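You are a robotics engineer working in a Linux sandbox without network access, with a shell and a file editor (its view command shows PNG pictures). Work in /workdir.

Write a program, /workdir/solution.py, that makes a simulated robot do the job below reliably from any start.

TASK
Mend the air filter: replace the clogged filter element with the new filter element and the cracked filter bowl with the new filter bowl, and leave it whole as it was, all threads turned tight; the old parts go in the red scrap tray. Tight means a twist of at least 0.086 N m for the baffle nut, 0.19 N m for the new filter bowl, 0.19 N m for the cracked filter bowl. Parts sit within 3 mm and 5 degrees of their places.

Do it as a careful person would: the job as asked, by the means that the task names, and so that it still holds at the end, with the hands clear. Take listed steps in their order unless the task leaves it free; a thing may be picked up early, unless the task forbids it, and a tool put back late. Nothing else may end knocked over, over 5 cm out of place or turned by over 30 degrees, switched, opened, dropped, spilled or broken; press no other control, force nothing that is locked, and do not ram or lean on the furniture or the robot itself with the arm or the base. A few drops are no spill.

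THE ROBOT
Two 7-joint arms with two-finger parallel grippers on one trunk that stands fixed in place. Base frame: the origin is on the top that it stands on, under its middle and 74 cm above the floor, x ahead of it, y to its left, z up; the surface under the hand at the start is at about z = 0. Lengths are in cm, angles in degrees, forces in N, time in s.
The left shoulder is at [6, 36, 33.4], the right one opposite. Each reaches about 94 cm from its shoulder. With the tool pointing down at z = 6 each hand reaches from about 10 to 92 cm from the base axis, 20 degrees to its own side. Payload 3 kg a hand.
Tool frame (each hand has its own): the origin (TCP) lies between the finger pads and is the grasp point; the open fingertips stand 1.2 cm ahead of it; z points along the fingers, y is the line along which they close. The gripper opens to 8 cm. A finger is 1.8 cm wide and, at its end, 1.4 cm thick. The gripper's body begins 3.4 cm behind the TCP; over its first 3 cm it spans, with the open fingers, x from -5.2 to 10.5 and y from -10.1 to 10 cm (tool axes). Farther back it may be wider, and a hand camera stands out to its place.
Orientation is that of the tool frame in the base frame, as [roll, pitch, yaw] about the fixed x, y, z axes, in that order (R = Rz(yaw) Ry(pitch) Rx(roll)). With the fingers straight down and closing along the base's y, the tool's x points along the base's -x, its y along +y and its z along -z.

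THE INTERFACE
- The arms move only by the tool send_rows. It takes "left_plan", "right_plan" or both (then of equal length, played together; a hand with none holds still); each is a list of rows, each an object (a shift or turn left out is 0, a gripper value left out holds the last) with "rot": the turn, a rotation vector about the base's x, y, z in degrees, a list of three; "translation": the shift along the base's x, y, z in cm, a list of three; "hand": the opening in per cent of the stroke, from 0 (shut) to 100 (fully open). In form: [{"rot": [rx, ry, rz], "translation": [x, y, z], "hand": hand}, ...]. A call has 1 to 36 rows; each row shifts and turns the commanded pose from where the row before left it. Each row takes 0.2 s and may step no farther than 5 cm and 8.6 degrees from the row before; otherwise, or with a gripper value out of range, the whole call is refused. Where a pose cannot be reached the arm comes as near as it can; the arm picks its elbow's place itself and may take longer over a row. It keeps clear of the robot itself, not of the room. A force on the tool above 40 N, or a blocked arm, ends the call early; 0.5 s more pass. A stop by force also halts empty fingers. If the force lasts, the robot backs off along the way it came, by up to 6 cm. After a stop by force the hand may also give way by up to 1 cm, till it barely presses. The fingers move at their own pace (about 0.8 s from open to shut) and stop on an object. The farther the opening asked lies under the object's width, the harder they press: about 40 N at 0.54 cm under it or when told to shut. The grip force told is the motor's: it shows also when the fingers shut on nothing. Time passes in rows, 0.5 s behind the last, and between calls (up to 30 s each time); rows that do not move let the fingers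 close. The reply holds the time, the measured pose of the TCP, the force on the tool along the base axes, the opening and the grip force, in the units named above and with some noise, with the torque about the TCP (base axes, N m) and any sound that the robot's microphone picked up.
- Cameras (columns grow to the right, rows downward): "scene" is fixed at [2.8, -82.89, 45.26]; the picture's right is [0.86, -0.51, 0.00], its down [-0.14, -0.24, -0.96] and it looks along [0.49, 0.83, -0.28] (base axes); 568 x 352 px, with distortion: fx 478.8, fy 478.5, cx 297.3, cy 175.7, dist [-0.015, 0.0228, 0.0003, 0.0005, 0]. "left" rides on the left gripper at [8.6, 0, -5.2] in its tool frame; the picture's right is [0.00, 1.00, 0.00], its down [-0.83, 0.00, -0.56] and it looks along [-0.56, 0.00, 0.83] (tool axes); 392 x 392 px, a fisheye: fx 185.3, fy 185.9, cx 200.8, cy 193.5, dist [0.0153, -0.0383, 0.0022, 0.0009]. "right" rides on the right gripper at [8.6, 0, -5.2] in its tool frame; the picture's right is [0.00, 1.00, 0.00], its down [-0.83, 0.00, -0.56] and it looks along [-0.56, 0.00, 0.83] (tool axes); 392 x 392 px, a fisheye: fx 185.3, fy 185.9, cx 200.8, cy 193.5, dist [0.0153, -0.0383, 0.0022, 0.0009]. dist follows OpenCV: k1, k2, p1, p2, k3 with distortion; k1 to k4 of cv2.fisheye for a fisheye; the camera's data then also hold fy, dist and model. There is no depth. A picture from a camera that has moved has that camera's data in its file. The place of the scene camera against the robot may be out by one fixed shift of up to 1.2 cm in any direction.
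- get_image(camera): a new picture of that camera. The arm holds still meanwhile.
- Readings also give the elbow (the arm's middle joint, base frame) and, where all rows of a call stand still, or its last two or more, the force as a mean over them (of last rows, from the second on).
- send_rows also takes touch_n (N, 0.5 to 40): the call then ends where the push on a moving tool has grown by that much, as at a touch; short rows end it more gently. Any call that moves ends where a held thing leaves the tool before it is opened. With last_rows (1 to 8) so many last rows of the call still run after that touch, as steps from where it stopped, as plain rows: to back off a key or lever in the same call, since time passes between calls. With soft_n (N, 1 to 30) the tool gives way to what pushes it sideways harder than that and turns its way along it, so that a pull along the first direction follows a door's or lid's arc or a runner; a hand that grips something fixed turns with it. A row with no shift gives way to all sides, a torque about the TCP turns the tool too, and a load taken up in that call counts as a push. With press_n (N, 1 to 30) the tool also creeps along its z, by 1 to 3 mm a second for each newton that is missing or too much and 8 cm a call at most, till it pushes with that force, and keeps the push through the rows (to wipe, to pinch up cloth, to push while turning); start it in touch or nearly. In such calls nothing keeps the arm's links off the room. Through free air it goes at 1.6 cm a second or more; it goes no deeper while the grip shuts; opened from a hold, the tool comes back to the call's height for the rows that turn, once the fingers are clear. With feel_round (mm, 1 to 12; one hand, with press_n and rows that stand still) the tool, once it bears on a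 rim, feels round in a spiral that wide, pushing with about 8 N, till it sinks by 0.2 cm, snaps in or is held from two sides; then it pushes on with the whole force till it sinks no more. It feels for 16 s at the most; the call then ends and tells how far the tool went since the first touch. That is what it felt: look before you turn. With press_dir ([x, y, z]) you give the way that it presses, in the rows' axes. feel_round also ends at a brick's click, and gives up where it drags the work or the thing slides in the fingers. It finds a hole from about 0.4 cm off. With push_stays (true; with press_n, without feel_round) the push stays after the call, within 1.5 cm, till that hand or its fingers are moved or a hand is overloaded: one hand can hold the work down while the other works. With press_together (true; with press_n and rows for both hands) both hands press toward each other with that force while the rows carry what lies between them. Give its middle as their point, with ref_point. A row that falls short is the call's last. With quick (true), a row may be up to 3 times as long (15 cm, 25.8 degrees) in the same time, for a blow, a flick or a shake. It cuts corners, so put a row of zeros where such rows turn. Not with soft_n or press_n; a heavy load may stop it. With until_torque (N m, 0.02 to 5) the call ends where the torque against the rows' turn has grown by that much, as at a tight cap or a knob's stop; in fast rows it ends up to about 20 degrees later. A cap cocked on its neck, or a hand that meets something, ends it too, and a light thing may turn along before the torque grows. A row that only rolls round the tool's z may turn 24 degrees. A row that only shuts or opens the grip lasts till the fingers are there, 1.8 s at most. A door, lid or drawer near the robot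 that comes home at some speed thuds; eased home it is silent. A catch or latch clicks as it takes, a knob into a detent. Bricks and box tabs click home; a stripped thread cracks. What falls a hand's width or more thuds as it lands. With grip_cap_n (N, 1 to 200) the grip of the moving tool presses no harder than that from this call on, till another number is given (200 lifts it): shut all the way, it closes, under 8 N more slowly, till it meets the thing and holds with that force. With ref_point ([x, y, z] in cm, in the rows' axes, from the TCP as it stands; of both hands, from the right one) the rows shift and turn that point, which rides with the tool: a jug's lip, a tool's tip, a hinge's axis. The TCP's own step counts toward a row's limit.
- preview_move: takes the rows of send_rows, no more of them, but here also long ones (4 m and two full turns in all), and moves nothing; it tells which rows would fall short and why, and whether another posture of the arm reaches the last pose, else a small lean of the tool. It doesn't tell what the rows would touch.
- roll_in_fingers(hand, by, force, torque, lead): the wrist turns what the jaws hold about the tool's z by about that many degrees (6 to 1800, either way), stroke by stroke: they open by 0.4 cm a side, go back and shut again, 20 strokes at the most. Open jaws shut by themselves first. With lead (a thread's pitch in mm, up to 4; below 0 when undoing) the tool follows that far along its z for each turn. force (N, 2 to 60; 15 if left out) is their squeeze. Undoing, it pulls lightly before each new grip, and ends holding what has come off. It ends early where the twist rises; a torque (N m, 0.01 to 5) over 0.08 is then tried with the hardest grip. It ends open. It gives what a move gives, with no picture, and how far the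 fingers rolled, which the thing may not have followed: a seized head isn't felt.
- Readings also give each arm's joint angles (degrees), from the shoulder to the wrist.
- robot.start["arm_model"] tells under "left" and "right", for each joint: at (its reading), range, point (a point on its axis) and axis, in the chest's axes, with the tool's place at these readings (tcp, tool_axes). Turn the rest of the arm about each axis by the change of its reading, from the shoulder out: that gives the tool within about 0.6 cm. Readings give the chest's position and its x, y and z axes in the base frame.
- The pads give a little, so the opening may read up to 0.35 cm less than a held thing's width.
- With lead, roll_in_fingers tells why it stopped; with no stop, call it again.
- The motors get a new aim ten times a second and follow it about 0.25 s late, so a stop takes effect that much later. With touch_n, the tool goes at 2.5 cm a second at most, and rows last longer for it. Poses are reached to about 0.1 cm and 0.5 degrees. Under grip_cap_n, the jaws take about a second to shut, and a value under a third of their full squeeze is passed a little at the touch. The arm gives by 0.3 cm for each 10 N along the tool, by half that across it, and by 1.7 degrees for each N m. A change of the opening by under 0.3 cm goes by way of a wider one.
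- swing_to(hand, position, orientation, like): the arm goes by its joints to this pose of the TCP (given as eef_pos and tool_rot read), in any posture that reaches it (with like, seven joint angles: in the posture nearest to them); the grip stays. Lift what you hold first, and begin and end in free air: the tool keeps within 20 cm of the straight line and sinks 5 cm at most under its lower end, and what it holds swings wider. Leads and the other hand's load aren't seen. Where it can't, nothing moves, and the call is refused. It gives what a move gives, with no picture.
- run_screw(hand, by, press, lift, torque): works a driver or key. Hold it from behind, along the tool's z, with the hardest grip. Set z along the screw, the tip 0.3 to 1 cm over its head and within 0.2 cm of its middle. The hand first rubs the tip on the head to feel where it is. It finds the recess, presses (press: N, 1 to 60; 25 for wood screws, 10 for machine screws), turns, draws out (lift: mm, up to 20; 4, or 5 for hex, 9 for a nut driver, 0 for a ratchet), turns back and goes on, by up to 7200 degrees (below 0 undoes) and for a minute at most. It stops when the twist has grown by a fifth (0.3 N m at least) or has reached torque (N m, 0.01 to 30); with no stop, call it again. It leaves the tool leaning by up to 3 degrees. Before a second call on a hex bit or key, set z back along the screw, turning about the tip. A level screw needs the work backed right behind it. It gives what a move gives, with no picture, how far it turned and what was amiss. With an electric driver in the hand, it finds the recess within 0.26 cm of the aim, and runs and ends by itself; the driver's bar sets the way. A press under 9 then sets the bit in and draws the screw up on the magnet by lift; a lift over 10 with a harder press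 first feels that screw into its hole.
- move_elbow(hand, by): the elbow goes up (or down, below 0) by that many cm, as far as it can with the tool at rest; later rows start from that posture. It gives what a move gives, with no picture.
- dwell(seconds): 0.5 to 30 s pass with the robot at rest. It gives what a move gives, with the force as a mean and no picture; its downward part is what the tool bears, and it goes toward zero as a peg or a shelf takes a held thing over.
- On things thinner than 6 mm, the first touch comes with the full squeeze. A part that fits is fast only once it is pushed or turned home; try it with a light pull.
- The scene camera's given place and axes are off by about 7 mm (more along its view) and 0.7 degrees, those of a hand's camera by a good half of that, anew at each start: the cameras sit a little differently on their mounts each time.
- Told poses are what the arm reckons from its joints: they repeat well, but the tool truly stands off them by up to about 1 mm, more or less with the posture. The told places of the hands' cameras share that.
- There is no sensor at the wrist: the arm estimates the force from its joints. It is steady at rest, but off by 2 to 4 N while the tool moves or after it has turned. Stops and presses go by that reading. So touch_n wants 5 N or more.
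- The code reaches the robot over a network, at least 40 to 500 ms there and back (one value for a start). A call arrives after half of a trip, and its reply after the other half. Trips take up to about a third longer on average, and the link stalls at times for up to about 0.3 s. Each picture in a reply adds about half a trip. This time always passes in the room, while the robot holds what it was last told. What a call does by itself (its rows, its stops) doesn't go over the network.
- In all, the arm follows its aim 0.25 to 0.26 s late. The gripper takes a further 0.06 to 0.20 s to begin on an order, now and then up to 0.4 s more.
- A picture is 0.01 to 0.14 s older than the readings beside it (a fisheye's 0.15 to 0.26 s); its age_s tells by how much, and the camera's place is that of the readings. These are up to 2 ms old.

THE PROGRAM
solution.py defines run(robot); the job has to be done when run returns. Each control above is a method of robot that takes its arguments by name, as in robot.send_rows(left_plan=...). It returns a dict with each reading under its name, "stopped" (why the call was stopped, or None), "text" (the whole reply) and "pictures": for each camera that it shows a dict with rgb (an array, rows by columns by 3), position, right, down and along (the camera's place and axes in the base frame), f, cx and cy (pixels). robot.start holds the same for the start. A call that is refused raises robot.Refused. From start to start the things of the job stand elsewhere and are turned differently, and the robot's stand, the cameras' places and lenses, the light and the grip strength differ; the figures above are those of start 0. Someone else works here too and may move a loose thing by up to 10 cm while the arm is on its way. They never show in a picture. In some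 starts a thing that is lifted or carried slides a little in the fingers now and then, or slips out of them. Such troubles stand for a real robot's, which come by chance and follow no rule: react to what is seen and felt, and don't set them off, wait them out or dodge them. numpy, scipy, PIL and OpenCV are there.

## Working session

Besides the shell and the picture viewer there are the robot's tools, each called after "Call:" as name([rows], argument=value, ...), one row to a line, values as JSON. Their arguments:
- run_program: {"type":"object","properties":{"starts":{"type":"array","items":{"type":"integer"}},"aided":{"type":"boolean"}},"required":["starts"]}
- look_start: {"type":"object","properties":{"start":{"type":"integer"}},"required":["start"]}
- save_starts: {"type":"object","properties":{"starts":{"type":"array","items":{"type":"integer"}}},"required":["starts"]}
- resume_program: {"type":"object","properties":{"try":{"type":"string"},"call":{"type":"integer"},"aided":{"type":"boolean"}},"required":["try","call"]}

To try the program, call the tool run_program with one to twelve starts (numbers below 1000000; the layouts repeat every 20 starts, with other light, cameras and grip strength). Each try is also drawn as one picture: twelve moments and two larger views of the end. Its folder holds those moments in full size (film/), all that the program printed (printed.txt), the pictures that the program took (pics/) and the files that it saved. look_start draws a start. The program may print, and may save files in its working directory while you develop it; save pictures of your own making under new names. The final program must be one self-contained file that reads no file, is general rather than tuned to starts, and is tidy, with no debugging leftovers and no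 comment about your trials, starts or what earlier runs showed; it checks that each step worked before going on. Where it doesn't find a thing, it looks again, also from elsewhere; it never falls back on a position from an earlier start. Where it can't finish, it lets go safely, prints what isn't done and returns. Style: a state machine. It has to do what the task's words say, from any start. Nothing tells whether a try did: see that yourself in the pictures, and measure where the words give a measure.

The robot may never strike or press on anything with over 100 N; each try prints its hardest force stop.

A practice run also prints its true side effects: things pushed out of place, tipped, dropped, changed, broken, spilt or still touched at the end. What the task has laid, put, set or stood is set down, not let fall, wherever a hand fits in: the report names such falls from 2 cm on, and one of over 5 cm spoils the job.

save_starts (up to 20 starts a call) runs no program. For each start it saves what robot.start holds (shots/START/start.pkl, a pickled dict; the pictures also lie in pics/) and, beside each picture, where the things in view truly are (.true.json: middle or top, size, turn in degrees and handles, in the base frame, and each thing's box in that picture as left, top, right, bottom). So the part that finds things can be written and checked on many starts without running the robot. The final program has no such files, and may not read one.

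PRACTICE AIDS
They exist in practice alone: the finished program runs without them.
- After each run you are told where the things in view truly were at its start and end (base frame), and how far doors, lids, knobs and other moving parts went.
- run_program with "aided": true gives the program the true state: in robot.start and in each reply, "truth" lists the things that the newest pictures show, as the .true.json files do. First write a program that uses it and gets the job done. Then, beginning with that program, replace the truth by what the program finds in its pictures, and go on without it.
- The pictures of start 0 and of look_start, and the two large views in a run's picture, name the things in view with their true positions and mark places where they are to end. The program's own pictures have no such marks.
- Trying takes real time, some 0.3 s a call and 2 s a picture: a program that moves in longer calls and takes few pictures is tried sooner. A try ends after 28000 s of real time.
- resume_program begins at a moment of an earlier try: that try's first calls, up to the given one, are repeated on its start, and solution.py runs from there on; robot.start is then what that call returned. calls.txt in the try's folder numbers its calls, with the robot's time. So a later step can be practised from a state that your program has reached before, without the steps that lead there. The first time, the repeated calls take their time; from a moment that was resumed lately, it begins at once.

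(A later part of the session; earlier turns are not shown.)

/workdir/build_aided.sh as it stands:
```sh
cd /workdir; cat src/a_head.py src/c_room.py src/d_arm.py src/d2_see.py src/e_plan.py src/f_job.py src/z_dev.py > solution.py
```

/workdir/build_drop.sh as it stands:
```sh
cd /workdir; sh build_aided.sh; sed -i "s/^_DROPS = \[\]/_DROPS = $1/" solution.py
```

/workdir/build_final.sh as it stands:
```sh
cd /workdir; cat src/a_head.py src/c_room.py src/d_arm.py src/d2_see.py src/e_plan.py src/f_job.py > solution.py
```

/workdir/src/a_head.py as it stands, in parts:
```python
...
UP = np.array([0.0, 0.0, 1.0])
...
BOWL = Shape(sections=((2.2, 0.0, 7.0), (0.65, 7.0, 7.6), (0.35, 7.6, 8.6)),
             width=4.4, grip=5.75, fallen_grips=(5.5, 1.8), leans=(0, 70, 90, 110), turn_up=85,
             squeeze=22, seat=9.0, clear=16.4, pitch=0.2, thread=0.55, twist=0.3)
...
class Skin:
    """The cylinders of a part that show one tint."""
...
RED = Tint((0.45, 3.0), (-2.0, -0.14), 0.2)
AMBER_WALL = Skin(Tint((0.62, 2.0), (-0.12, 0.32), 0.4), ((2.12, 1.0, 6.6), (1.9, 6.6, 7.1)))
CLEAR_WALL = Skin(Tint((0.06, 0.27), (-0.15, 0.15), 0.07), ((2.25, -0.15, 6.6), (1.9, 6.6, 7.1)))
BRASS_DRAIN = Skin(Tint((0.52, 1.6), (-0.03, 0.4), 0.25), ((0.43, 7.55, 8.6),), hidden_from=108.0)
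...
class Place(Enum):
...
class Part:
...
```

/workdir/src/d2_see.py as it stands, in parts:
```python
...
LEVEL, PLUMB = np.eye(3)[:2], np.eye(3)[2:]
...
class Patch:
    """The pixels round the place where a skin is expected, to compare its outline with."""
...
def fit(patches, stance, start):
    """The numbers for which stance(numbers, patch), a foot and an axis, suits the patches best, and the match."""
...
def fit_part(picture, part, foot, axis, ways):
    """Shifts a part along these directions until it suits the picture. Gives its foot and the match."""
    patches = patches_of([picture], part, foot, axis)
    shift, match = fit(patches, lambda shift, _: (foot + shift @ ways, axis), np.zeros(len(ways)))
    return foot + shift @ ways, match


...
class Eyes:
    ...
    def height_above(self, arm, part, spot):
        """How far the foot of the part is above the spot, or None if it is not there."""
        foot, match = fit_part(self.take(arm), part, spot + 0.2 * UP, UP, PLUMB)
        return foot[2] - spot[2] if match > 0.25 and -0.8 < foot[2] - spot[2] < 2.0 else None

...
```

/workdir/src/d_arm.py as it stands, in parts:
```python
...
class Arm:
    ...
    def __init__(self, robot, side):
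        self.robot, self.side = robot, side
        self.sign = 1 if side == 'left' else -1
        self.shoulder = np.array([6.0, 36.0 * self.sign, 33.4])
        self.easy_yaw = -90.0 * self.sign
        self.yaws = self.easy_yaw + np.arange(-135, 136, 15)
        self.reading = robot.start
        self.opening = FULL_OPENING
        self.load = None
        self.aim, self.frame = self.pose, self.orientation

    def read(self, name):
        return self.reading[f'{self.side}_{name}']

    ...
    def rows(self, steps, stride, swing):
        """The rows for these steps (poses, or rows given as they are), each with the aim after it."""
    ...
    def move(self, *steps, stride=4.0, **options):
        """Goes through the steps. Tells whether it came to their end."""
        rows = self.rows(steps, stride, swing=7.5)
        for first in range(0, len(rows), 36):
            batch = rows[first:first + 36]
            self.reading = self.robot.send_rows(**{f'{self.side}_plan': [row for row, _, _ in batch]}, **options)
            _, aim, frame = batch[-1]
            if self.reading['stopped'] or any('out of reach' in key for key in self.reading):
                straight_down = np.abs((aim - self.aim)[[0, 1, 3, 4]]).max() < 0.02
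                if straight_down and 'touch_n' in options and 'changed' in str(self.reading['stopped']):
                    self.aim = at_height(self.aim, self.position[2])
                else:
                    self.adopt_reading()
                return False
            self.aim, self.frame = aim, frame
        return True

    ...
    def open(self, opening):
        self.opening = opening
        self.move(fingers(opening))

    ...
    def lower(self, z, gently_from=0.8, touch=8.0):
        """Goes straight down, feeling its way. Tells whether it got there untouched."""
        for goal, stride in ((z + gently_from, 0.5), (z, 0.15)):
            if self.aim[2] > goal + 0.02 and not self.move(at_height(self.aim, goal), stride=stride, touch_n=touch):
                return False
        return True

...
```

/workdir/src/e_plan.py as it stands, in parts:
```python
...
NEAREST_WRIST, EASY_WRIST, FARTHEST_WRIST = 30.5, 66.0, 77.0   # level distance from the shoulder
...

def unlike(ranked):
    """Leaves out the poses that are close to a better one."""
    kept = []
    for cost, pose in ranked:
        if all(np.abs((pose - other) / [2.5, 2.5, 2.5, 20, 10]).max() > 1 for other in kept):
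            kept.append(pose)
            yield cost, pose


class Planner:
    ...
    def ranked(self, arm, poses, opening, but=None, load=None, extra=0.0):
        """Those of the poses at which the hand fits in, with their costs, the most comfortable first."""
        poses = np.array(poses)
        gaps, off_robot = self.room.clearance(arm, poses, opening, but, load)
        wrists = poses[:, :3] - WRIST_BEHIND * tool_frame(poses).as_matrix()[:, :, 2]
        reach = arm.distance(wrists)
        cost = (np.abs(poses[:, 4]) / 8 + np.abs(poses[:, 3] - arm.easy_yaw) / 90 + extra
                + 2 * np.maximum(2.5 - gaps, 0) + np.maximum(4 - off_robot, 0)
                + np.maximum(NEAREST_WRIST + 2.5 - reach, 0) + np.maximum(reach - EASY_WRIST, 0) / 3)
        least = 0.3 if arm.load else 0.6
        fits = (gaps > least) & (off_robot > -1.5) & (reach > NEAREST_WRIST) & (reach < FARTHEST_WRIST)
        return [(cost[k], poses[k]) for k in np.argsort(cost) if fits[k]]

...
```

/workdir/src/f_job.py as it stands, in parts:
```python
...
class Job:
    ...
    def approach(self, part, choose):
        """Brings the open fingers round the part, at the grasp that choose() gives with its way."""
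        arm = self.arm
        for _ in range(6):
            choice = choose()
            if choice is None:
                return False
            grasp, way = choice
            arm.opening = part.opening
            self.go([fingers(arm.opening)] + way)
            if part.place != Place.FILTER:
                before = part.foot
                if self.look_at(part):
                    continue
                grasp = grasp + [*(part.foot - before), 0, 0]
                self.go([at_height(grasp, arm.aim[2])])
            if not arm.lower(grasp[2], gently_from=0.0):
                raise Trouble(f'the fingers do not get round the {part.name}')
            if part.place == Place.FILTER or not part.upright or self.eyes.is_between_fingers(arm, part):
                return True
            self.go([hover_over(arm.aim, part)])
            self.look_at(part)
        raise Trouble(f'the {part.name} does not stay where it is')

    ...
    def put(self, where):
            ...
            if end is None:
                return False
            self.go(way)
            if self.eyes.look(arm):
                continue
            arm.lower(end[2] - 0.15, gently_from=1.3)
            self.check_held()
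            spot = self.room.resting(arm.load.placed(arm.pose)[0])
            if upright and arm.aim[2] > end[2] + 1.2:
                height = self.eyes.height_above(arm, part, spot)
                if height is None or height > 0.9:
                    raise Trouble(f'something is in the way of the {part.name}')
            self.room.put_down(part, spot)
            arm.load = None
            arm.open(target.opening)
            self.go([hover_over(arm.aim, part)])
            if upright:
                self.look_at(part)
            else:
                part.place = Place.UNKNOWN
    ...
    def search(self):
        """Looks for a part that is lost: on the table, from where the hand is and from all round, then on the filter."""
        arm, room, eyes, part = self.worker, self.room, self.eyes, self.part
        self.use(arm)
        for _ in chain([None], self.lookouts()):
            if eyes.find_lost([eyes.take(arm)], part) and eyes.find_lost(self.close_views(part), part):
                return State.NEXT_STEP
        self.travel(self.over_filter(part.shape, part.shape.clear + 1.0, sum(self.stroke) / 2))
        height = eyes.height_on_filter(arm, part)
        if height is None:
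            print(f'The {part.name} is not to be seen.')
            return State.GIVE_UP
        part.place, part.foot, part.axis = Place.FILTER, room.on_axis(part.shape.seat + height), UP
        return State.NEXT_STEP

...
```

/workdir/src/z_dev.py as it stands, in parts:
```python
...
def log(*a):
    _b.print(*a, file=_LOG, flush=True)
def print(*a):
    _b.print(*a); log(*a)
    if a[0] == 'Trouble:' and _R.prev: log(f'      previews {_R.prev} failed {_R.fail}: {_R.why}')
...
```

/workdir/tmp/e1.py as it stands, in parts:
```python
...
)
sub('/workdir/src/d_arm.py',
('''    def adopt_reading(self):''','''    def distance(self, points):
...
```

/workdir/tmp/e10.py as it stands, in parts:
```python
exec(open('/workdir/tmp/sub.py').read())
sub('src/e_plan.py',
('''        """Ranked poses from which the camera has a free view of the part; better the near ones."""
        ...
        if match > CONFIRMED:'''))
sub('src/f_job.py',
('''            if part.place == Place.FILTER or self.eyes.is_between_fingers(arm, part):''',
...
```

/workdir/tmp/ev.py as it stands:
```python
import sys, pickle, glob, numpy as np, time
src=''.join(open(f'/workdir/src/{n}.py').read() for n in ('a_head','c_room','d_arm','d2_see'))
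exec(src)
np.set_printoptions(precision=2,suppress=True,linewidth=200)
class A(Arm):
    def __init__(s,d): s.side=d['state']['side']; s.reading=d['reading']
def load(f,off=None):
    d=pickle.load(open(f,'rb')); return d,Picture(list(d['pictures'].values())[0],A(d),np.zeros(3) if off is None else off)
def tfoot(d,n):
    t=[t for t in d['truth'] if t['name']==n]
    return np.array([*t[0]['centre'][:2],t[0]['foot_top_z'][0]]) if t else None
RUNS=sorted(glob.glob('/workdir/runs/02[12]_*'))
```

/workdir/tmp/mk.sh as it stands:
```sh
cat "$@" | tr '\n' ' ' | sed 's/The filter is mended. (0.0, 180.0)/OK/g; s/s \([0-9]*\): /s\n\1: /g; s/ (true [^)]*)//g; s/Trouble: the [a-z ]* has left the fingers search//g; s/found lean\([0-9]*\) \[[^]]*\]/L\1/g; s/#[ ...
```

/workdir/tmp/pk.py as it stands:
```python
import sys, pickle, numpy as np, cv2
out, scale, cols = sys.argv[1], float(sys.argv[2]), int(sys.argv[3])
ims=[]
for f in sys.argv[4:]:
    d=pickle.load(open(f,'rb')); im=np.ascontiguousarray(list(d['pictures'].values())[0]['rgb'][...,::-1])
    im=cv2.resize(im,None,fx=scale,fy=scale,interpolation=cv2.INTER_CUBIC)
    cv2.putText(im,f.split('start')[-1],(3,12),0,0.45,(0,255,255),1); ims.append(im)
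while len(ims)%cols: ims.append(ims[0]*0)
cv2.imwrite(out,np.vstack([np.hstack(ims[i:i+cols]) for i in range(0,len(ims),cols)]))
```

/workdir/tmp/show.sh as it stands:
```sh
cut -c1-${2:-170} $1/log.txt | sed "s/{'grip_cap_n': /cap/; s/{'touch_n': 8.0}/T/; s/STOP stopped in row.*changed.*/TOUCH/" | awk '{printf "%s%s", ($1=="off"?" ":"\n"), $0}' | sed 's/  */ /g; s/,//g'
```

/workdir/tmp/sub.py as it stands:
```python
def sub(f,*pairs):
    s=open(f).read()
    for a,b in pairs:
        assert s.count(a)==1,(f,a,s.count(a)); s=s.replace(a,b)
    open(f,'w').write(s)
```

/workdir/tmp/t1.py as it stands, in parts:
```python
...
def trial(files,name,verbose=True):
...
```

```bash
cd /workdir; sh tmp/show.sh runs/029_start238 150 | sed -n '/== scrap cracked/,/PIC p016/p' | cut -c1-130; echo; echo 216; sh tmp/show.sh runs/029_start216 150 | sed -n '/PIC p029/,/PIC p032/p' | cut -c1-130; python3 tmp/pk.py tmp/a.png 1.1 3 runs/029_start238/p0{13,14,15}.pkl
```

```text
== scrap cracked filter bowl cpu 12
 94 239.0 r n19 [30.0 0.05 40.03] yaw -0 tilt -0 F [0.1 -3.0 -1.4] Tz -0.25 w 3.76 0.1 
 95 243.6 r n19 [29.93 -42.06 75.0] yaw 0 tilt 0 F [-1.6 -1.7 -1.2] Tz -0.28 w 3.76 0.0 
 96 250.2 r n0 [30.01 -41.99 75.02] yaw -0 tilt -0 F [0.3 -1.5 -1.4] Tz -0.06 w 3.76 0.1 
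 97 252.6 l n0 [29.99 41.92 75.05] yaw -0 tilt 0 F [-0.1 1.0 -0.5] Tz 0.05 w 8.02 0.0 
 98 256.8 l n17 [29.91 0.04 39.89] yaw 0 tilt 0 F [0.1 0.6 -0.3] Tz 0.02 w 8.02 0.2 
 101 263.2 l n20 [42.12 -12.03 12.78] yaw -90 tilt 0 F [-1.7 -1.2 -0.1] Tz 0.11 w 6.99 0.1 
 102 PIC p012 look [48.7 -9.6 4.3] tilt 0 z [0.0 8.6]
 -> look True [-4.33 -1.2 0. ] 
#OFF p012 cracked filter bowl [-4.33 -1.2 0. ]
 105 267.7 l n6 [44.37 -10.76 12.8] yaw -60 tilt 0 F [-0.7 -1.7 0.3] Tz 0.03 w 6.99 0.0 
 106 PIC p013 look [49.4 -9.3 4.3] tilt 0 z [0.0 8.6]
 -> look True [-0.1 0.46 0. ] 
#OFF p013 cracked filter bowl [-0.1 0.46 0. ]
 109 274.5 l n17 [49.32 -8.88 12.8] yaw -135 tilt -0 F [-3.2 -1.0 0.8] Tz 0.06 w 6.99 0.0 
 110 PIC p014 look [49.4 -9.3 4.3] tilt 0 z [0.0 8.6]
 -> look False [0.53 0.38 0. ] 
#OFF p014 cracked filter bowl [0.53 0.38 0. ]
 111 276.8 l n1 [49.96 -8.95 12.71] yaw -135 tilt 0 F [-3.5 -1.8 0.7] Tz 0.02 w 6.99 0.1 
 112 280.4 l n14 [49.9 -8.94 5.75] yaw -135 tilt -0 F [1.0 -0.3 -0.1] Tz 0.16 w 6.99 0.1 T 
 113 PIC p015 is_between_fingers [49.4 -9.3 4.3] tilt 0 z [0.0 8.6]
 -> is_between_fingers True [0.53 0.38 0. ] 
 114 282.9 l n2 [49.91 -8.93 5.78] yaw -135 tilt -0 F [0.2 -0.9 -0.3] Tz 0.18 w 4.41 20.0 cap22} 
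 115 284.3 l n3 [49.88 -8.9 6.78] yaw -135 tilt -0 F [-0.3 -0.4 -1.7] Tz -0.19 w 4.41 20.7 
 116 285.5 l n2 [49.96 -8.9 12.7] yaw -135 tilt 0 F [0.8 -0.4 -1.5] Tz 0.02 w 4.41 20.8 
 118 288.6 l n9 [20.83 -21.91 10.23] yaw -90 tilt 0 F [1.8 0.8 -0.7] Tz -0.01 w 4.41 20.7 
#SLID p016 cracked filter bowl [-0.5 -0.02 -0.05] 0
 119 PIC p016 look [20.8 -22.4 8.8] tilt 0 z [4.4 13.1] INHAND [-0.5 -0.02 -0.05]
== scrap cracked filter bowl cpu 20
== seat new filter element cpu 20
== fetch new filter element cpu 20
 126 303.5 l n19 [30.02 0.05 39.96] yaw 0 tilt 0 F [2.1 1.1 -3.2] Tz -0.18 w 5.59 0.0 
 127 308.3 l n19 [29.97 42.01 74.97] yaw 0 tilt 0 F [0.8 0.8 -2.3] Tz -0.25 w 5.59 0.1 
 128 310.4 l n0 [29.94 42.01 75.0] yaw 0 tilt 0 F [1.2 1.6 -1.3] Tz -0.07 w 5.59 0.0 
 129 312.9 r n0 [30.02 -41.99 75.06] yaw -0 tilt -0 F [0.1 -2.4 0.0] Tz -0.09 w 3.76 0.0 
 130 317.1 r n17 [29.96 0.01 39.95] yaw -0 tilt 0 F [-0.8 -2.5 -0.3] Tz -0.32 w 3.76 0.0 
 132 322.7 r n21 [26.4 -4.15 11.54] yaw 90 tilt 0 F [0.5 0.3 1.9] Tz -0.1 w 5.17 0.1 
 133 PIC p018 look [26.4 -4.1 1.6] tilt 0 z [0.0 3.2]
 -> look False [0.01 0.1 0. ] 
 134 325.0 r n1 [26.39 -3.99 11.51] yaw 90 tilt 0 F [1.4 -0.3 -1.0] Tz -0.04 w 5.17 0.1 
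 135 329.6 r n19 [26.42 -3.98 2.37] yaw 90 tilt 0 F [-1.2 0.4 1.5] Tz 0.04 w 5.17 0.0 T 
 136 PIC p019 is_between_fingers [26.4 -4.1 1.6] tilt 0 z [0.0 3.2]
 -> is_between_fingers True [0.01 0.1 0. ] 
 137 332.5 r n2 [26.42 -3.99 2.38] yaw 90 tilt 0 F [0.4 1.6 2.6] Tz 0.11 w 2.58 15.6 cap15} 
 139 334.9 r n5 [26.35 -3.98 2.4] yaw -180 tilt 0 F [0.7 3.0 2.3] Tz 0.18 w 5.17 0.0 
 140 337.3 r n2 [26.35 -4.0 2.37] yaw -180 tilt 0 F [-0.6 1.6 2.5] Tz 0.21 w 2.58 13.5 cap15} 
 141 338.6 r n3 [26.43 -3.98 3.38] yaw -180 tilt 0 F [-0.8 2.0 1.4] Tz 0.09 w 2.58 13.4 
 142 340.1 r n3 [26.33 -4.0 11.45] yaw -180 tilt 0 F [-0.7 2.9 1.6] Tz -0.09 w 2.58 13.1 
== seat new filter element cpu 21
 144 342.6 r n6 [21.95 11.07 19.07] yaw -180 tilt 0 F [1.1 3.0 -0.1] Tz 0.1 w 2.58 12.7 
 145 343.5 r n1 [21.99 11.04 18.56] yaw -180 tilt 0 F [0.0 3.0 1.1] Tz 0.28 w 2.58 13.5 
 146 346.3 r n10 [22.0 11.03 13.94] yaw 180 tilt 0 F [0.3 -1.5 1.1] Tz -0.1 w 2.58 12.9 T 
 147 349.0 r n8 [21.95 11.02 12.78] yaw 180 tilt 0 F [-0.8 0.2 1.4] Tz -0.04 w 2.58 13.1 T STOP stopped in row 8 (right hand): the
 148 351.2 r n6 [21.93 11.02 12.78] yaw 90 tilt -0 F [-1.3 -0.8 -3.2] Tz -0.02 w 3.76 0.1 
 149 353.2 r n2 [21.94 11.02 12.76] yaw 90 tilt -0 F [-1.4 -0.3 -3.2] Tz -0.08 w 2.58 14.9 cap15} 
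 150 355.5 r n6 [21.92 10.98 12.79] yaw -180 tilt 0 F [-2.3 0.3 -2.5] Tz -0.09 w 3.76 0.0 
 151 357.7 r n2 [21.94 10.99 12.8] yaw -180 tilt 0 F [-1.9 0.3 -2.7] Tz -0.06 w 2.58 12.8 cap15} 
 152 359.1 r n1 [21.94 10.99 12.8] yaw -180 tilt 0 F [-1.9 0.1 -2.7] Tz -0.07 w 5.17 0.0 
 153 360.2 r n2 [22.03 10.98 18.09] yaw -180 tilt 0 F [-1.0 -0.6 -2.9] Tz -0.09 w 5.17 0.0 
 154 PIC p020 height_above [22.0 11.0 12.0] tilt 0 z [10.4 13.6]
 -> height_above -0.01 
== start_thread baffle nut cpu 21
== fetch baffle nut cpu 21
 156 365.2 r n15 [40.03 -27.86 11.53] yaw 90 tilt -0 F [-0.9 -1.2 -1.3] Tz -0.05 w 4.79 0.0 
 157 PIC p021 look [40.0 -28.0 0.8] tilt 0 z [0.0 1.6]
 -> look False [0.03 0.07 0. ] 
 158 367.4 r n1 [40.03 -27.86 11.52] yaw 90 tilt -0 F [-0.9 -1.8 -0.3] Tz -0.05 w 4.79 0.0 
 159 372.2 r n20 [40.02 -27.94 1.66] yaw 90 tilt -0 F [0.4 -0.2 -1.0] Tz 0.12 w 4.79 0.1 T 
 160 PIC p022 is_between_fingers [40.0 -28.0 0.8] tilt 0 z [0.0 1.6]
 -> is_between_fingers True [0.03 0.07 0. ] 
 161 374.8 r n2 [40.02 -27.94 1.67] yaw 90 tilt -0 F [0.6 -0.3 -1.1] Tz 0.08 w 2.13 20.8 cap22} 
 163 377.7 r n5 [40.01 -27.93 1.69] yaw -180 tilt -0 F [1.3 2.5 -1.2] Tz 0.06 w 4.75 0.1 
 164 379.7 r n2 [40.01 -27.93 1.67] yaw -180 tilt -0 F [0.8 2.9 -1.2] Tz 0.02 w 2.13 20.5 cap22} 
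 165 381.1 r n3 [40.0 -27.9 2.66] yaw -180 tilt -0 F [0.7 1.9 -0.3] Tz -0.16 w 2.13 20.3 
 166 383.1 r n3 [40.02 -27.88 11.55] yaw -180 tilt 0 F [0.8 2.0 -2.3] Tz -0.22 w 2.13 20.8 
== start_thread baffle nut cpu 22
 168 386.9 r n13 [22.0 11.0 18.44] yaw -180 tilt 0 F [-0.3 2.7 -1.4] Tz 0.02 w 2.13 20.4 
 169 387.9 r n1 [21.98 11.02 17.99] yaw -180 tilt 0 F [0.0 1.4 -0.9] Tz -0.03 w 2.13 20.0 
 170 389.2 r n3 [22.0 10.99 16.93] yaw -180 tilt 0 F [0.1 0.1 0.7] Tz 0.07 w 2.13 21.0 T 
 171 391.9 r n9 [21.97 11.02 15.89] yaw -180 tilt 0 F [-0.3 0.3 2.7] Tz 0.02 w 2.13 20.6 T 
 172 394.5 r n9 [21.96 11.01 15.85] yaw -0 tilt 0 F [-1.8 -6.5 3.7] Tz -0.18 w 2.13 20.8 
 173 395.7 r n2 [21.96 11.0 15.86] yaw 0 tilt 0 F [1.0 1.2 -13.2] Tz -0.21 w 2.13 20.8 
 174 396.7 r n1 [21.96 11.01 15.86] yaw 0 tilt 0 F [-1.8 -3.3 -0.9] Tz -0.19 w 2.13 20.2 
 175 402.3 r n19 [21.99 11.01 15.8] yaw 0 tilt -0 F [-1.1 -5.1 -2.5] Tz -0.47 w 2.13 20.2 cap22} 
 176 408.0 r n19 [21.94 11.0 15.75] yaw 0 tilt 0 F [-2.7 -2.8 -1.8] Tz -0.38 w 2.13 20.1 cap22} 
 177 413.8 r n19 [22.0 11.01 15.68] yaw -0 tilt 0 F [-1.5 -6.4 -0.4] Tz -0.25 w 2.13 19.9 cap22} 
 178 419.8 r n19 [22.01 11.0 15.71] yaw 0 tilt 0 F [-3.0 -3.0 -1.5] Tz -0.39 w 2.13 20.3 cap22} 
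 179 425.6 r n19 [21.98 11.02 15.61] yaw -0 tilt 0 F [-2.4 -4.5 -0.2] Tz -0.38 w 2.13 20.6 cap22} 
 180 431.4 r n19 [21.98 11.01 15.54] yaw 0 tilt -0 F [-1.9 -2.5 0.0] Tz -0.35 w 2.13 20.2 cap22} 
 181 437.2 r n19 [22.01 11.0 15.49] yaw 0 tilt 0 F [-2.7 -4.6 0.3] Tz -0.29 w 2.13 19.9 cap22} 
 182 442.9 r n19 [22.0 11.0 15.44] yaw -0 tilt 0 F [-3.8 -4.7 0.0] Tz -0.27 w 2.13 20.2 cap22} 
 183 448.7 r n19 [21.99 11.0 15.44] yaw 0 tilt 0 F [-4.0 -4.7 -0.1] Tz -0.19 w 2.13 20.2 cap22} 
 184 454.5 r n19 [21.96 11.01 15.33] yaw -0 tilt -0 F [-5.0 -4.5 0.6] Tz -0.3 w 2.13 19.8 cap22} 
== tighten baffle nut cpu 22
 185 456.2 r n1 [21.96 11.01 15.33] yaw 0 tilt -0 F [-4.0 -4.7 0.2] Tz -0.25 w 3.34 0.1 
 186 457.8 r n4 [22.0 11.01 15.32] yaw 90 tilt -0 F [-0.9 1.0 0.3] Tz -0.16 w 3.34 0.0 
 187 482.8 r n0 [21.96 11.02 15.19] yaw 136 tilt 0 F [-0.2 -0.3 -0.8] Tz -0.25 w 3.34 0.0 {'hand': 'right' 'by': 400 'force': 22 '
 188 485.0 r n7 [21.99 11.04 15.36] yaw 90 tilt 0 F [-0.3 0.3 -0.4] Tz -0.2 w 3.34 0.1 
 189 497.0 r n0 [21.98 11.05 15.35] yaw 86 tilt 0 F [-1.1 -1.0 1.8] Tz -0.14 w 3.46 0.1 {'hand': 'right' 'by': 400 'force': 22 'to
 190 498.2 r n1 [21.98 11.05 15.35] yaw 86 tilt 0 F [-1.2 -1.2 1.8] Tz -0.13 w 4.75 0.1 
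 191 499.2 r n1 [21.98 11.05 15.36] yaw 90 tilt 0 F [-1.7 -0.8 -0.9] Tz -0.17 w 4.75 0.0 
 192 PIC p023 height_above [22.0 11.0 14.4] tilt 0 z [13.6 15.2]
 -> height_above 0.05 
 193 500.7 r n1 [21.96 11.04 17.5] yaw 90 tilt 0 F [-0.2 -0.2 0.0] Tz -0.26 w 4.75 0.1 
== start_thread new filter bowl cpu 22
== fetch new filter bowl cpu 22
 195 505.0 r n14 [9.05 4.63 12.72] yaw 165 tilt 0 F [-0.9 0.7 0.1] Tz -0.02 w 7.03 0.1 
 196 PIC p024 look [9.0 4.6 4.3] tilt 0 z [0.0 8.6]
 -> look False [0.04 0.12 0. ] 
 197 507.4 r n1 [9.08 4.63 12.72] yaw 165 tilt 0 F [-0.6 -0.1 1.1] Tz 0.03 w 7.03 0.1 
 198 511.0 r n14 [9.02 4.68 5.77] yaw 165 tilt 0 F [-0.5 1.3 -1.0] Tz 0.1 w 7.03 0.0 T 
 199 PIC p025 is_between_fingers [9.0 4.6 4.3] tilt 0 z [0.0 8.6]
 -> is_between_fingers True [0.04 0.12 0. ] 
 200 513.7 r n2 [9.02 4.65 5.74] yaw 165 tilt 0 F [0.3 0.6 -0.1] Tz 0.04 w 4.41 20.7 cap22} 
 201 515.1 r n3 [9.05 4.65 6.7] yaw 165 tilt 0 F [1.2 1.1 -1.8] Tz -0.23 w 4.41 20.8 
 202 516.4 r n2 [9.08 4.7 12.72] yaw 165 tilt 0 F [-0.2 1.1 -1.0] Tz -0.15 w 4.41 20.4 
== start_thread new filter bowl cpu 23
#DROP new filter bowl 0 7
 204 519.7 r n7 [21.99 11.06 23.16] yaw -180 tilt -0 F [0.0 0.9 0.1] Tz 0.01 w 0.8 0.0 
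Trouble: the new filter bowl has left the fingers
== recover new filter bowl cpu 23
 205 520.7 r n1 [21.96 11.01 23.15] yaw -180 tilt -0 F [0.1 0.2 0.3] Tz -0.07 w 0.0 20.3 
 206 PIC p026 look [9.0 4.8 4.3] tilt 0 z [0.0 8.6]
 -> look False 
== search new filter bowl cpu 24
 207 PIC p027 search [9.0 4.8 4.3] tilt 0 z [0.0 8.6]
 -> find_lost 1 none [0. 0. 1.]
 209 531.1 r n28 [26.95 -0.01 36.02] yaw -0 tilt 0 F [-0.1 -4.0 -1.3] Tz -0.43 w 0.0 20.1 
 210 PIC p028 search [9.0 4.8 4.3] tilt 0 z [0.0 8.6]
 -> find_lost 1 lean0 [9.1 4.6] [0. 0. 1.]
 211 535.3 r n1 [26.95 -0.01 36.01] yaw 0 tilt 0 F [-0.8 -3.1 -1.9] Tz -0.46 w 8.02 0.2 
 213 538.4 r n10 [14.25 7.65 15.36] yaw 30 tilt 0 F [-1.5 -1.6 -1.6] Tz -0.19 w 8.02 0.1 
 214 PIC p029 close_views [9.0 4.8 4.3] tilt 0 z [0.0 8.6]
 216 543.2 r n11 [13.34 0.39 15.32] yaw -45 tilt 0 F [-1.9 -4.4 -1.9] Tz -0.46 w 8.02 0.0 
 217 PIC p030 close_views [9.0 4.8 4.3] tilt 0 z [0.0 8.6]
 -> find_lost 2 lean0 [8.9 4.8] [0. 0. 1.]
== start_thread new filter bowl cpu 38
== fetch new filter bowl cpu 38
 previews 4 failed 3: ht hand would fall short: row 8 9 10 11 (row 8: the arm would meet the robot's body; short by 2.2 cm and 0.0
 222 561.5 r n26 [8.91 4.78 12.69] yaw 165 tilt 0 F [0.5 0.5 -2.1] Tz 0.02 w 6.95 0.0 
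 223 PIC p031 look [9.0 4.8 4.3] tilt 0 z [0.0 8.6]
 -> look False [-0.03 0.08 0. ] 
 224 563.8 r n1 [8.99 4.91 12.69] yaw 165 tilt 0 F [0.2 0.5 0.1] Tz -0.06 w 6.95 0.1 
 225 567.4 r n14 [9.0 4.87 5.72] yaw 165 tilt 0 F [-0.2 0.0 0.4] Tz 0.12 w 6.95 0.1 T 
 226 PIC p032 is_between_fingers [9.0 4.8 4.3] tilt 0 z [0.0 8.6]
 -> is_between_fingers True [-0.03 0.08 0. ] 
 227 569.9 r n2 [9.01 4.87 5.74] yaw 165 tilt 0 F [0.2 -0.1 -0.5] Tz 0.1 w 4.41 20.7 cap22} 
 228 571.3 r n3 [9.03 4.91 6.72] yaw 165 tilt 0 F [0.2 2.7 -1.7] Tz 0.04 w 4.41 20.5 
 229 572.5 r n2 [9.05 4.85 12.77] yaw 165 tilt 0 F [1.8 1.1 -1.4] Tz -0.03 w 4.41 20.9 
== start_thread new filter bowl cpu 39
 231 575.4 r n7 [22.02 11.05 23.12] yaw -180 tilt -0 F [-0.6 0.6 -1.2] Tz -0.08 w 4.41 20.6 
 232 576.5 r n1 [22.01 11.04 22.66] yaw -180 tilt -0 F [-1.4 0.8 -1.8] Tz -0.02 w 4.41 20.4 
 233 579.9 r n13 [22.0 11.01 16.33] yaw -180 tilt -0 F [2.4 -2.0 0.6] Tz 0.08 w 4.41 20.4 T 
 234 582.5 r n8 [22.07 11.02 15.27] yaw -180 tilt -0 F [-1.2 -0.4 -0.1] Tz 0.06 w 4.41 21.0 T STOP stopped in row 8 (right hand): 
 235 585.6 r n12 [21.9 11.0 15.16] yaw -0 tilt 0 F [-3.2 -3.7 1.3] Tz -0.18 w 4.41 19.9 
 236 586.8 r n2 [21.9 11.0 15.16] yaw -0 tilt 0 F [-1.9 0.8 -11.6] Tz -0.18 w 4.41 20.3 
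 237 587.8 r n1 [21.9 11.0 15.16] yaw 0 tilt 0 F [-3.4 -2.6 -3.8] Tz -0.22 w 4.41 21.0 
 238 593.6 r n19 [21.99 11.01 15.1] yaw 0 tilt 0 F [-2.3 -3.2 -1.7] Tz -0.42 w 4.41 20.6 cap22} 
 239 599.8 r n19 [22.01 11.0 15.01] yaw 0 tilt 0 F [-3.4 -5.4 -1.9] Tz -0.43 w 4.41 19.8 cap22} 
 240 605.5 r n19 [21.95 11.01 14.89] yaw 0 tilt 0 F [-4.6 -3.3 -0.9] Tz -0.58 w 4.41 20.4 cap22} 
== tighten new filter bowl cpu 39
 241 606.7 r n1 [21.96 11.01 14.89] yaw 0 tilt 0 F [-2.9 -4.1 -1.5] Tz -0.54 w 5.59 0.0 
 242 608.7 r n6 [21.91 11.01 14.84] yaw 90 tilt 0 F [-0.2 -0.1 -1.1] Tz -0.06 w 5.59 0.0 
 243 635.1 r n0 [21.96 11.01 14.81] yaw 147 tilt 0 F [-1.5 -0.5 -1.7] Tz -0.08 w 6.69 0.0 {'hand': 'right' 'by': 400 'force': 22 '
 244 636.5 r n3 [21.98 10.99 14.78] yaw 90 tilt -0 F [-0.3 -1.1 -0.3] Tz -0.25 w 6.69 0.0 
 245 649.5 r n0 [21.95 11.06 14.79] yaw 86 tilt 0 F [-1.0 -0.7 -1.4] Tz -0.04 w 6.73 0.1 {'hand': 'right' 'by': 400 'force': 22 't
 246 651.0 r n1 [21.95 11.06 14.79] yaw 86 tilt 0 F [-0.8 -0.7 -0.9] Tz -0.08 w 6.99 0.0 
 247 652.0 r n1 [21.96 10.97 14.78] yaw 90 tilt 0 F [-2.9 0.0 -1.2] Tz -0.12 w 6.99 0.1 
 248 PIC p033 height_above [22.0 11.0 13.3] tilt 0 z [9.0 17.6]
 -> height_above 0.04 
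 249 653.7 r n2 [22.03 10.96 22.18] yaw 90 tilt 0 F [-1.4 -0.1 -0.5] Tz -0.41 w 6.99 0.0 
== inspect new filter bowl cpu 39
 251 657.9 r n16 [26.96 -0.05 35.98] yaw -0 tilt -0 F [-3.5 -4.8 -3.8] Tz -0.33 w 6.99 0.1 
 252 PIC p034 inspect [22.0 11.0 13.3] tilt 0 z [9.0 17.6]
The filter is mended.

216
 183 PIC p029 height_above [12.0 6.0 12.0] tilt 0 z [10.4 13.6]
 -> height_above -0.02 
== start_thread baffle nut cpu 21
== fetch baffle nut cpu 21
 185 361.1 r n8 [18.72 24.23 11.54] yaw 105 tilt -0 F [-0.6 -1.6 0.9] Tz -0.19 w 4.77 0.0 
 186 PIC p030 look [18.7 24.2 0.8] tilt 0 z [0.0 1.6]
 -> look False [-0.02 0.19 0. ] 
 187 362.8 r n1 [18.63 24.38 11.49] yaw 105 tilt -0 F [-0.1 -1.2 0.7] Tz -0.06 w 4.77 0.0 
 188 367.4 r n20 [18.68 24.43 1.7] yaw 105 tilt -0 F [0.2 1.1 -1.8] Tz -0.1 w 4.77 0.1 T 
 189 PIC p031 is_between_fingers [18.7 24.2 0.8] tilt 0 z [0.0 1.6]
 -> is_between_fingers True [-0.02 0.19 0. ] 
 190 369.7 r n2 [18.65 24.36 1.68] yaw 105 tilt -0 F [0.9 0.6 -2.1] Tz -0.11 w 2.11 19.3 cap22} 
 previews 2 failed 2: 's body; short by 0.0 cm and 18.0 degrees; no clear posture reaches the last pose from here; it does with th
 193 370.9 r n3 [18.64 24.33 2.62] yaw 105 tilt -0 F [0.3 1.0 -2.8] Tz 0.04 w 2.11 18.8 
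 194 372.1 r n3 [18.69 24.33 11.53] yaw 105 tilt -0 F [-0.3 0.4 -3.5] Tz -0.01 w 2.11 19.0 
== start_thread baffle nut cpu 22
 196 375.1 r n12 [12.02 6.0 18.44] yaw -180 tilt -0 F [-1.5 -2.3 -3.4] Tz -0.05 w 2.11 18.8 
 197 375.9 r n1 [12.01 5.99 17.98] yaw -180 tilt -0 F [-1.4 -2.4 -2.6] Tz -0.13 w 2.11 19.7 
 198 377.0 r n3 [12.0 6.01 16.94] yaw -180 tilt -0 F [0.9 0.5 -0.3] Tz 0.19 w 2.11 19.3 T 
 199 379.0 r n8 [12.05 6.08 16.26] yaw -180 tilt -0 F [-0.8 0.1 -0.1] Tz -0.16 w 2.11 18.7 T STOP stopped in row 7 (right hand): t
 200 381.5 r n9 [12.1 6.01 15.94] yaw -0 tilt 0 F [7.4 6.1 3.1] Tz -0.03 w 2.11 19.5 
 201 382.5 r n2 [11.93 6.02 16.34] yaw 0 tilt 0 F [3.8 6.6 1.5] Tz -0.06 w 2.11 19.5 
Trouble: the baffle nut has not taken its thread
== recover baffle nut cpu 22
 202 383.9 r n4 [11.97 5.99 23.02] yaw 0 tilt 0 F [2.9 5.5 1.9] Tz -0.29 w 2.11 18.9 
#SLID p032 baffle nut [ 0.19 0.01 -0.06] 2
 203 PIC p032 look [11.8 6.0 22.2] tilt 2 z [21.3 23.0] INHAND [ 0.19 0.01 -0.06]
```

View /workdir/tmp/a.png

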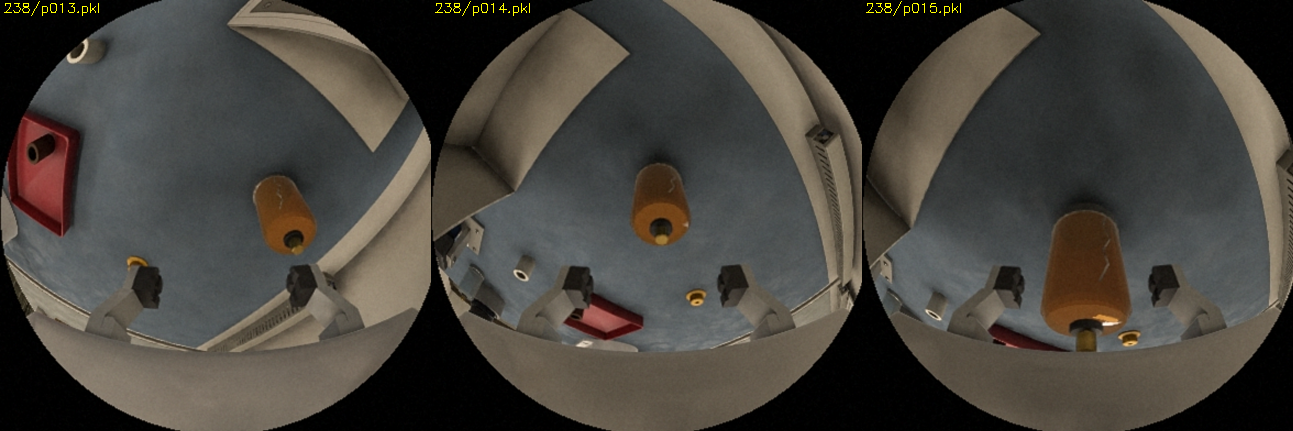

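```bash
cd /workdir; cat > tmp/e11.py <<'EOF'
exec(open('/workdir/tmp/sub.py').read())
sub('src/d_arm.py',
('''        self.load = None
        self.aim,''','''        self.load = None
        self.setbacks = []   # poses that it did not get to
        self.aim,'''),
('''            if self.reading['stopped'] or any('out of reach' in key for key in self.reading):
''','''            fell_short = any('out of reach' in key for key in self.reading)
            if fell_short:
                self.setbacks.append(rows[-1][1])
            if fell_short or self.reading['stopped']:
'''))
sub('src/e_plan.py',
('''def unlike(ranked):''','''def alike(poses, other):
    """Whether the hand stands much the same at the poses as at the other one, but for its height."""
    return np.abs((poses - other) / [2.5, 2.5, np.inf, 20, 10]).max(-1) <= 1


def unlike(ranked):'''),
('''        if all(np.abs((pose - other) / [2.5, 2.5, 2.5, 20, 10]).max() > 1 for other in kept):
''','''        if not any(alike(pose, other) for other in kept):
'''),
('''        cost = (np.abs(poses[:, 4]) / 8 + np.abs(poses[:, 3] - arm.easy_yaw) / 90 + extra
''','''        setbacks = sum(alike(poses, other) for other in arm.setbacks)
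        cost = (np.abs(poses[:, 4]) / 8 + np.abs(poses[:, 3] - arm.easy_yaw) / 90 + extra + 5 * setbacks
'''),
('''        least = 0.3 if arm.load else 0.6
        fits = (gaps > least) & (off_robot > -1.5) & (reach > NEAREST_WRIST) & (reach < FARTHEST_WRIST)
''','''        fits = ((gaps > (0.3 if arm.load else 0.6)) & (off_robot > -1.5) & (setbacks < 2)
                & (reach > NEAREST_WRIST) & (reach < FARTHEST_WRIST))
'''))
sub('src/f_job.py',
('''            if not arm.lower(grasp[2], gently_from=0.0):
                raise''','''            if not arm.lower(grasp[2], gently_from=0.0):
                arm.setbacks.append(grasp)
                raise'''),
('''            if upright and arm.aim[2] > end[2] + 1.2:
                height = self.eyes.height_above(arm, part, spot)
                if height is None or height > 0.9:
''','''            if arm.aim[2] > end[2] + (1.2 if upright else 2.5):
                height = self.eyes.height_above(arm, part, spot) if upright else None
                if height is None or height > 0.9:
                    arm.setbacks.append(end)
'''))
EOF
python3 tmp/e11.py; cat > tmp/t3.py <<'EOF'
exec(open('/workdir/tmp/t1.py').read().split("if __name__")[0])
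sets=[[f'runs/029_start215/p0{k}.pkl' for k in ks] for ks in ((20,21),(25,26))]
for s in sets: trial(s,'cracked filter bowl',3)
AMBER_WALL=Skin(AMBER_WALL.tint,AMBER_WALL.sections+((0.43,7.55,8.6),))
for s in sets: trial(s,'cracked filter bowl',3)
EOF
python3 tmp/t3.py;  python3 tmp/pk.py tmp/a.png 0.8 4 runs/029_start215/p0{20,21,25,26}.pkl
```

```text
['215/p020', '215/p021'] 3.4s truth ([51.6, -8.6, 2.2], 90) -> ('lean 90', array([50.73, -8.82,  2.2 ]))
      0.81 90 (50.7, -8.8) -161 [0.86, 0.95] True
      0.8 90 (51.5, -8.6) 19 [0.92, 0.88] True
      0.73 110 (51.7, -8.7) 24 [0.87, 0.86] True
['215/p025', '215/p026'] 2.3s truth ([50.9, -37.0, 2.2], 90) -> ('lean 90', array([ 50.17, -36.02,   2.2 ]))
      0.63 90 (50.2, -36.0) 121 [0.82, 0.81] True
      0.55 90 (50.5, -36.5) -59 [0.79, 0.77] True
      0.52 70 (50.6, -36.5) 117 [0.77, 0.75] True
['215/p020', '215/p021'] 4.8s truth ([51.6, -8.6, 2.2], 90) -> ('lean 90', array([51.46, -8.58,  2.2 ]))
      0.84 90 (51.5, -8.6) 19 [0.92, 0.92] True
      0.78 90 (50.7, -8.8) -161 [0.84, 0.94] True
      0.75 110 (51.7, -8.7) 23 [0.87, 0.88] True
['215/p025', '215/p026'] 3.1s truth ([50.9, -37.0, 2.2], 90) -> ('lean 90', array([ 50.18, -36.02,   2.2 ]))
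      0.62 90 (50.2, -36.0) 121 [0.82, 0.81] True
      0.49 110 (50.3, -36.0) 120 [0.75, 0.74] True
      0.48 70 (50.6, -36.5) 117 [0.75, 0.73] True
```

View /workdir/tmp/a.png

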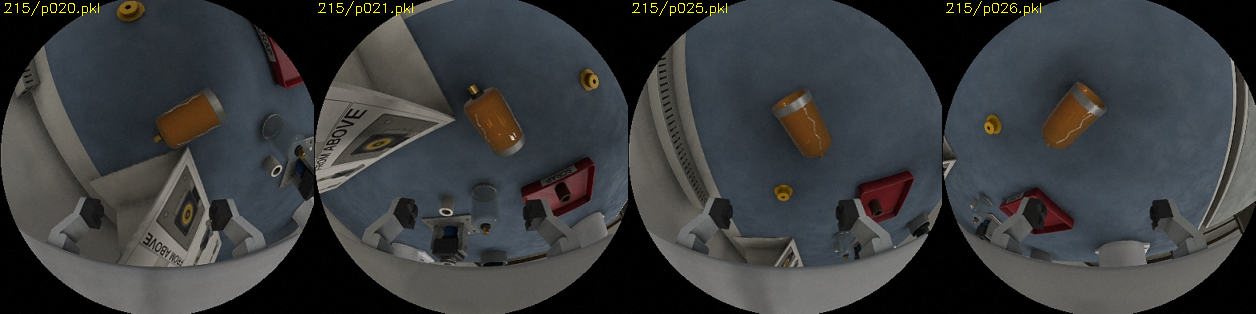

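```bash
cd /workdir; cat > tmp/t4.py <<'EOF'
exec(open('/workdir/tmp/t1.py').read().split("if __name__")[0])
A0=AMBER_WALL; A1=Skin(A0.tint,A0.sections+((0.43,7.55,8.6),))
res={0:[],1:[]}
for run in sorted(glob.glob('runs/02[689]_*')):
    fs=[f for f in sorted(glob.glob(run+'/p00*.pkl')) if pickle.load(open(f,'rb'))['tag'].startswith('feel')][:3]
    L=[load(f) for f in fs]; true=tfoot(L[0][0],'cracked filter bowl')
    for k,sk in enumerate((A0,A1)):
        b=Part('x',BOWL,(sk,),Place.FILTER); o=[fit_part(p,b,true+[.3,.2,0],UP,LEVEL) for _,p in L[:2]]
        e=np.mean([f for f,_ in o],0)-true
        pats=[Patch(p,sk,true,UP) for _,p in L]
        err,m=fit(pats,lambda e,pa:(true-e@pa.picture.axes,UP),np.zeros(3))
        res[k].append([np.hypot(*e[:2]),min(m for _,m in o),*err,m])
for k in res: r=np.array(res[k]); print(k,'mean',r.mean(0),'max',r.max(0),'min',r.min(0))
print(np.abs(np.array(res[0])-np.array(res[1])).max(0))
EOF
python3 tmp/t4.py
```

```text
0 mean [0.1  0.89 0.07 0.09 0.16 0.91] max [0.3  0.94 0.41 0.55 1.15 0.93] min [ 0.01  0.64 -0.38 -0.3  -0.8   0.86]
1 mean [0.1  0.89 0.07 0.1  0.15 0.91] max [0.3  0.94 0.41 0.56 1.14 0.94] min [ 0.01  0.64 -0.38 -0.29 -0.81  0.86]
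[0.   0.   0.01 0.01 0.05 0.01]
```

```bash
cd /workdir; python3 - <<'EOF'
exec(open('/workdir/tmp/sub.py').read())
sub('src/a_head.py',("((2.12, 1.0, 6.6), (1.9, 6.6, 7.1)))\nCLEAR","((2.12, 1.0, 6.6), (1.9, 6.6, 7.1), (0.43, 7.55, 8.6)))\nCLEAR"))
EOF
sh build_final.sh; awk 'length>120{print FILENAME": "FNR": "length}' src/[a-f]*.py; python3 - <<'EOF'
import ast,re
s=open('/workdir/solution.py').read(); t=ast.parse(s)
names=set()
for n in ast.walk(t):
    if isinstance(n,(ast.FunctionDef,ast.ClassDef)): names.add(n.name)
    if isinstance(n,ast.Name) and isinstance(n.ctx,ast.Store): names.add(n.id)
    if isinstance(n,ast.Attribute) and isinstance(n.ctx,ast.Store): names.add(n.attr)
    if isinstance(n,ast.alias): names.add(n.asname or n.name)
    if isinstance(n,ast.arg): names.add(n.arg)
print([n for n in sorted(names) if len(re.findall(r'\b'+n+r'\b',s))<2])
EOF
sh build_aided.sh; timeout 560 python3 tmp/mock.py > tmp/o0.txt 2>&1; sh tmp/mk.sh tmp/o0.txt | cut -c1-160 | tail -30
```

```text
src/f_job.py: 467: 121
['feel_axis', 'fetch', 'give_up', 'inspect', 'next_step', 'recover', 'set_aside', 'start_thread', 'tighten', 'unscrew']
0: ^cb ^bn ^ce ^cb ^ne ^bn ^nb OK 4s
1: ^cb ^bn ^ce ^cb ^ne ^bn ^nb OK 4s
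2: ^cb ^bn ^ce ^cb ^ne ^bn ^nb OK 4s
3: ^cb ^bn ^ce ^cb ^ne ^bn ^nb OK 4s
4: ^cb ^bn ^ce ^cb ^ne ^bn ^nb OK 4s
5: ^cb ^bn ^ce ^cb(-15) ^ne ^bn ^nb OK 4s
6: ^cb ^bn ^ce ^cb ^ne ^bn ^nb OK 4s
7: ^cb ^bn ^ce ^cb ^ne ^bn ^nb OK 4s
8: ^cb ^bn ^ce(-15) ^cb(-30) ^ne ^bn ^nb OK 4s
9: ^cb ^bn ^ce ^cb ^ne ^bn ^nb OK 4s
10: ^cb ^bn ^ce ^cb(-15) ^ne ^bn ^nb OK 4s
11: ^cb ^bn ^ceL ^cbL ^ne(15) ^ne ^bn ^nb OK 6s
12: ^cb ^bn ^ce ^cb ^ne(15) ^ne ^bn ^nb OK 4s
13: ^cb ^bn ^ce ^cb ^ne ^bn ^nb OK 4s
14: ^cb ^bn ^ce(-30) ^cbL ^ne(-15) ^ne ^bn ^nb OK 5s
15: ^cb ^bn ^ce ^cb ^ne(-45) ^ne ^bn ^nb OK 4s
16: ^cb ^bn ^ceL ^cbL ^neL(-30) ^ne ^bn ^nb OK 5s
17: ^cb ^bn ^ce ^cb(-15) ^ne ^bn ^nb OK 4s
18: ^cb ^bn ^ce(-15) ^cbL ^ne ^bn ^nb OK 4s
19: ^cb ^bn ^ce ^cb ^ne ^bn ^nb OK 4s 
```

```bash
cd /workdir; grep -h "'by': 400" runs/029_start213/log.txt | cut -c1-520; echo; grep -h "'by': 400" runs/02[5689]_*/log.txt | sed "s/.*'torque': \([0-9.]*\).*STOP\(.*\){'fingers.*/\1 \2/; s/.*'torque': \([0-9.]*\), 'lead.*/\1 nostop/" | sed 's/[0-9]\+ degrees/N degrees/' | sort | uniq -c | sort -rn | head -12 | cut -c1-260; grep -h "heard" runs/02[5689]_*/log.txt | sed "s/.*'heard'/heard/" | sort | uniq -c
```

```text
 174  422.4 r n0 [26.94, 21.06, 15.36] yaw 136 tilt 0 F [-2.1, -0.5, 0.0] Tz -0.03 w 3.45 0.1 {'hand': 'right', 'by': 400, 'force': 22, 'torque': 0.15, 'lead': 1.0} STOP the twist at the wrist rose to the torque asked for {'fingers rolled': 182.0, 'strokes': 3}
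 176  443.4 r n0 [27.03, 21.01, 15.31] yaw -152 tilt 0 F [-1.7, -0.5, -0.9] Tz 0.06 w 3.42 0.1 {'hand': 'right', 'by': 400, 'force': 22, 'torque': 0.15, 'lead': 1.0} STOP the twist at the wrist rose to the torque asked for {'fingers rolled': 2.0, 'strokes': 2}
 203  522.5 r n0 [26.98, 20.99, 14.72] yaw 148 tilt 0 F [-0.1, -1.3, -0.1] Tz 0.06 w 6.7 0.1 {'hand': 'right', 'by': 400, 'force': 22, 'torque': 0.3, 'lead': 2.0} STOP the twist at the wrist rose to the torque asked for {'fingers rolled': 158.0, 'strokes': 3}
 205  546.2 r n0 [26.95, 20.98, 14.8] yaw -154 tilt -0 F [-0.5, -0.7, 0.1] Tz -0.04 w 6.7 0.1 {'hand': 'right', 'by': 400, 'force': 22, 'torque': 0.3, 'lead': 2.0} STOP the twist at the wrist rose to the torque asked for {'fingers rolled': 2.0, 'strokes': 2}

    105 0.15  the twist at the wrist rose to the torque asked for 
     84 0.3  the twist at the wrist rose to the torque asked for 
      1 0.15 nostop
     28 heard: 'thud'}
```

```bash
cd /workdir; python3 - <<'EOF'
import glob,re,collections
D=collections.defaultdict(list)
for f in sorted(glob.glob('runs/02[1245689]_*/log.txt')):
    st=''
    for l in open(f):
        if l.startswith('=='): st=' '.join(l.split()[1:-2])
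        m=re.search(r'changed by ([0-9.]+)',l)
        if m: D[st].append(float(m.group(1)))
        if 'passed its limit' in l: print(f,st,l[:90])
for k,v in D.items(): print(k,len(v),sorted(v)[len(v)//2],sorted(v)[-6:])
EOF
grep -h "changed by" runs/029_start213/log.txt | tail -1 | cut -c1-400
```

```text
runs/025_start176/log.txt feel_axis cracked filter bowl   21   44.5 r n2 [12.06, 6.02, 14.52] yaw -0 tilt -0 F [0.0, 6.0, -13.3] Tz 0.15 w 4.43 17
runs/029_start215/log.txt start_thread new filter bowl  262  544.5 r n8 [27.0, 5.97, 15.31] yaw 180 tilt -0 F [-0.5, 0.1, 0.0] Tz -0.15 w 4.4 19.
 158  332.8 r n8 [27.01, 21.0, 15.88] yaw -180 tilt 0 F [0.2, 0.5, 1.0] Tz -0.01 w 2.12 21.8 {'touch_n': 8.0} STOP stopped in row 8 (right hand): the force on the tool changed by as much as was asked; the commanded pose now lies on the row's line, as far along as the tool got 
```

```bash
cd /workdir; python3 - <<'EOF'
exec(open('/workdir/tmp/sub.py').read())
sub('src/f_job.py',('''"""Looks for a part that is lost: on the table, from where the hand is and from all round, then on the filter."""''',
'''"""Looks for a lost part: on the table, from where the hand is and from all round, then on the filter."""'''))
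EOF
sh build_drop.sh "[('new filter element',1),('baffle nut',1),('baffle nut',2),('cracked filter bowl',2),('clogged filter element',1),('new filter element',1),('baffle nut',2)]"; python3 -c "import ast;ast.parse(open('/workdir/solution.py').read())"
```

```text
(no output)
```

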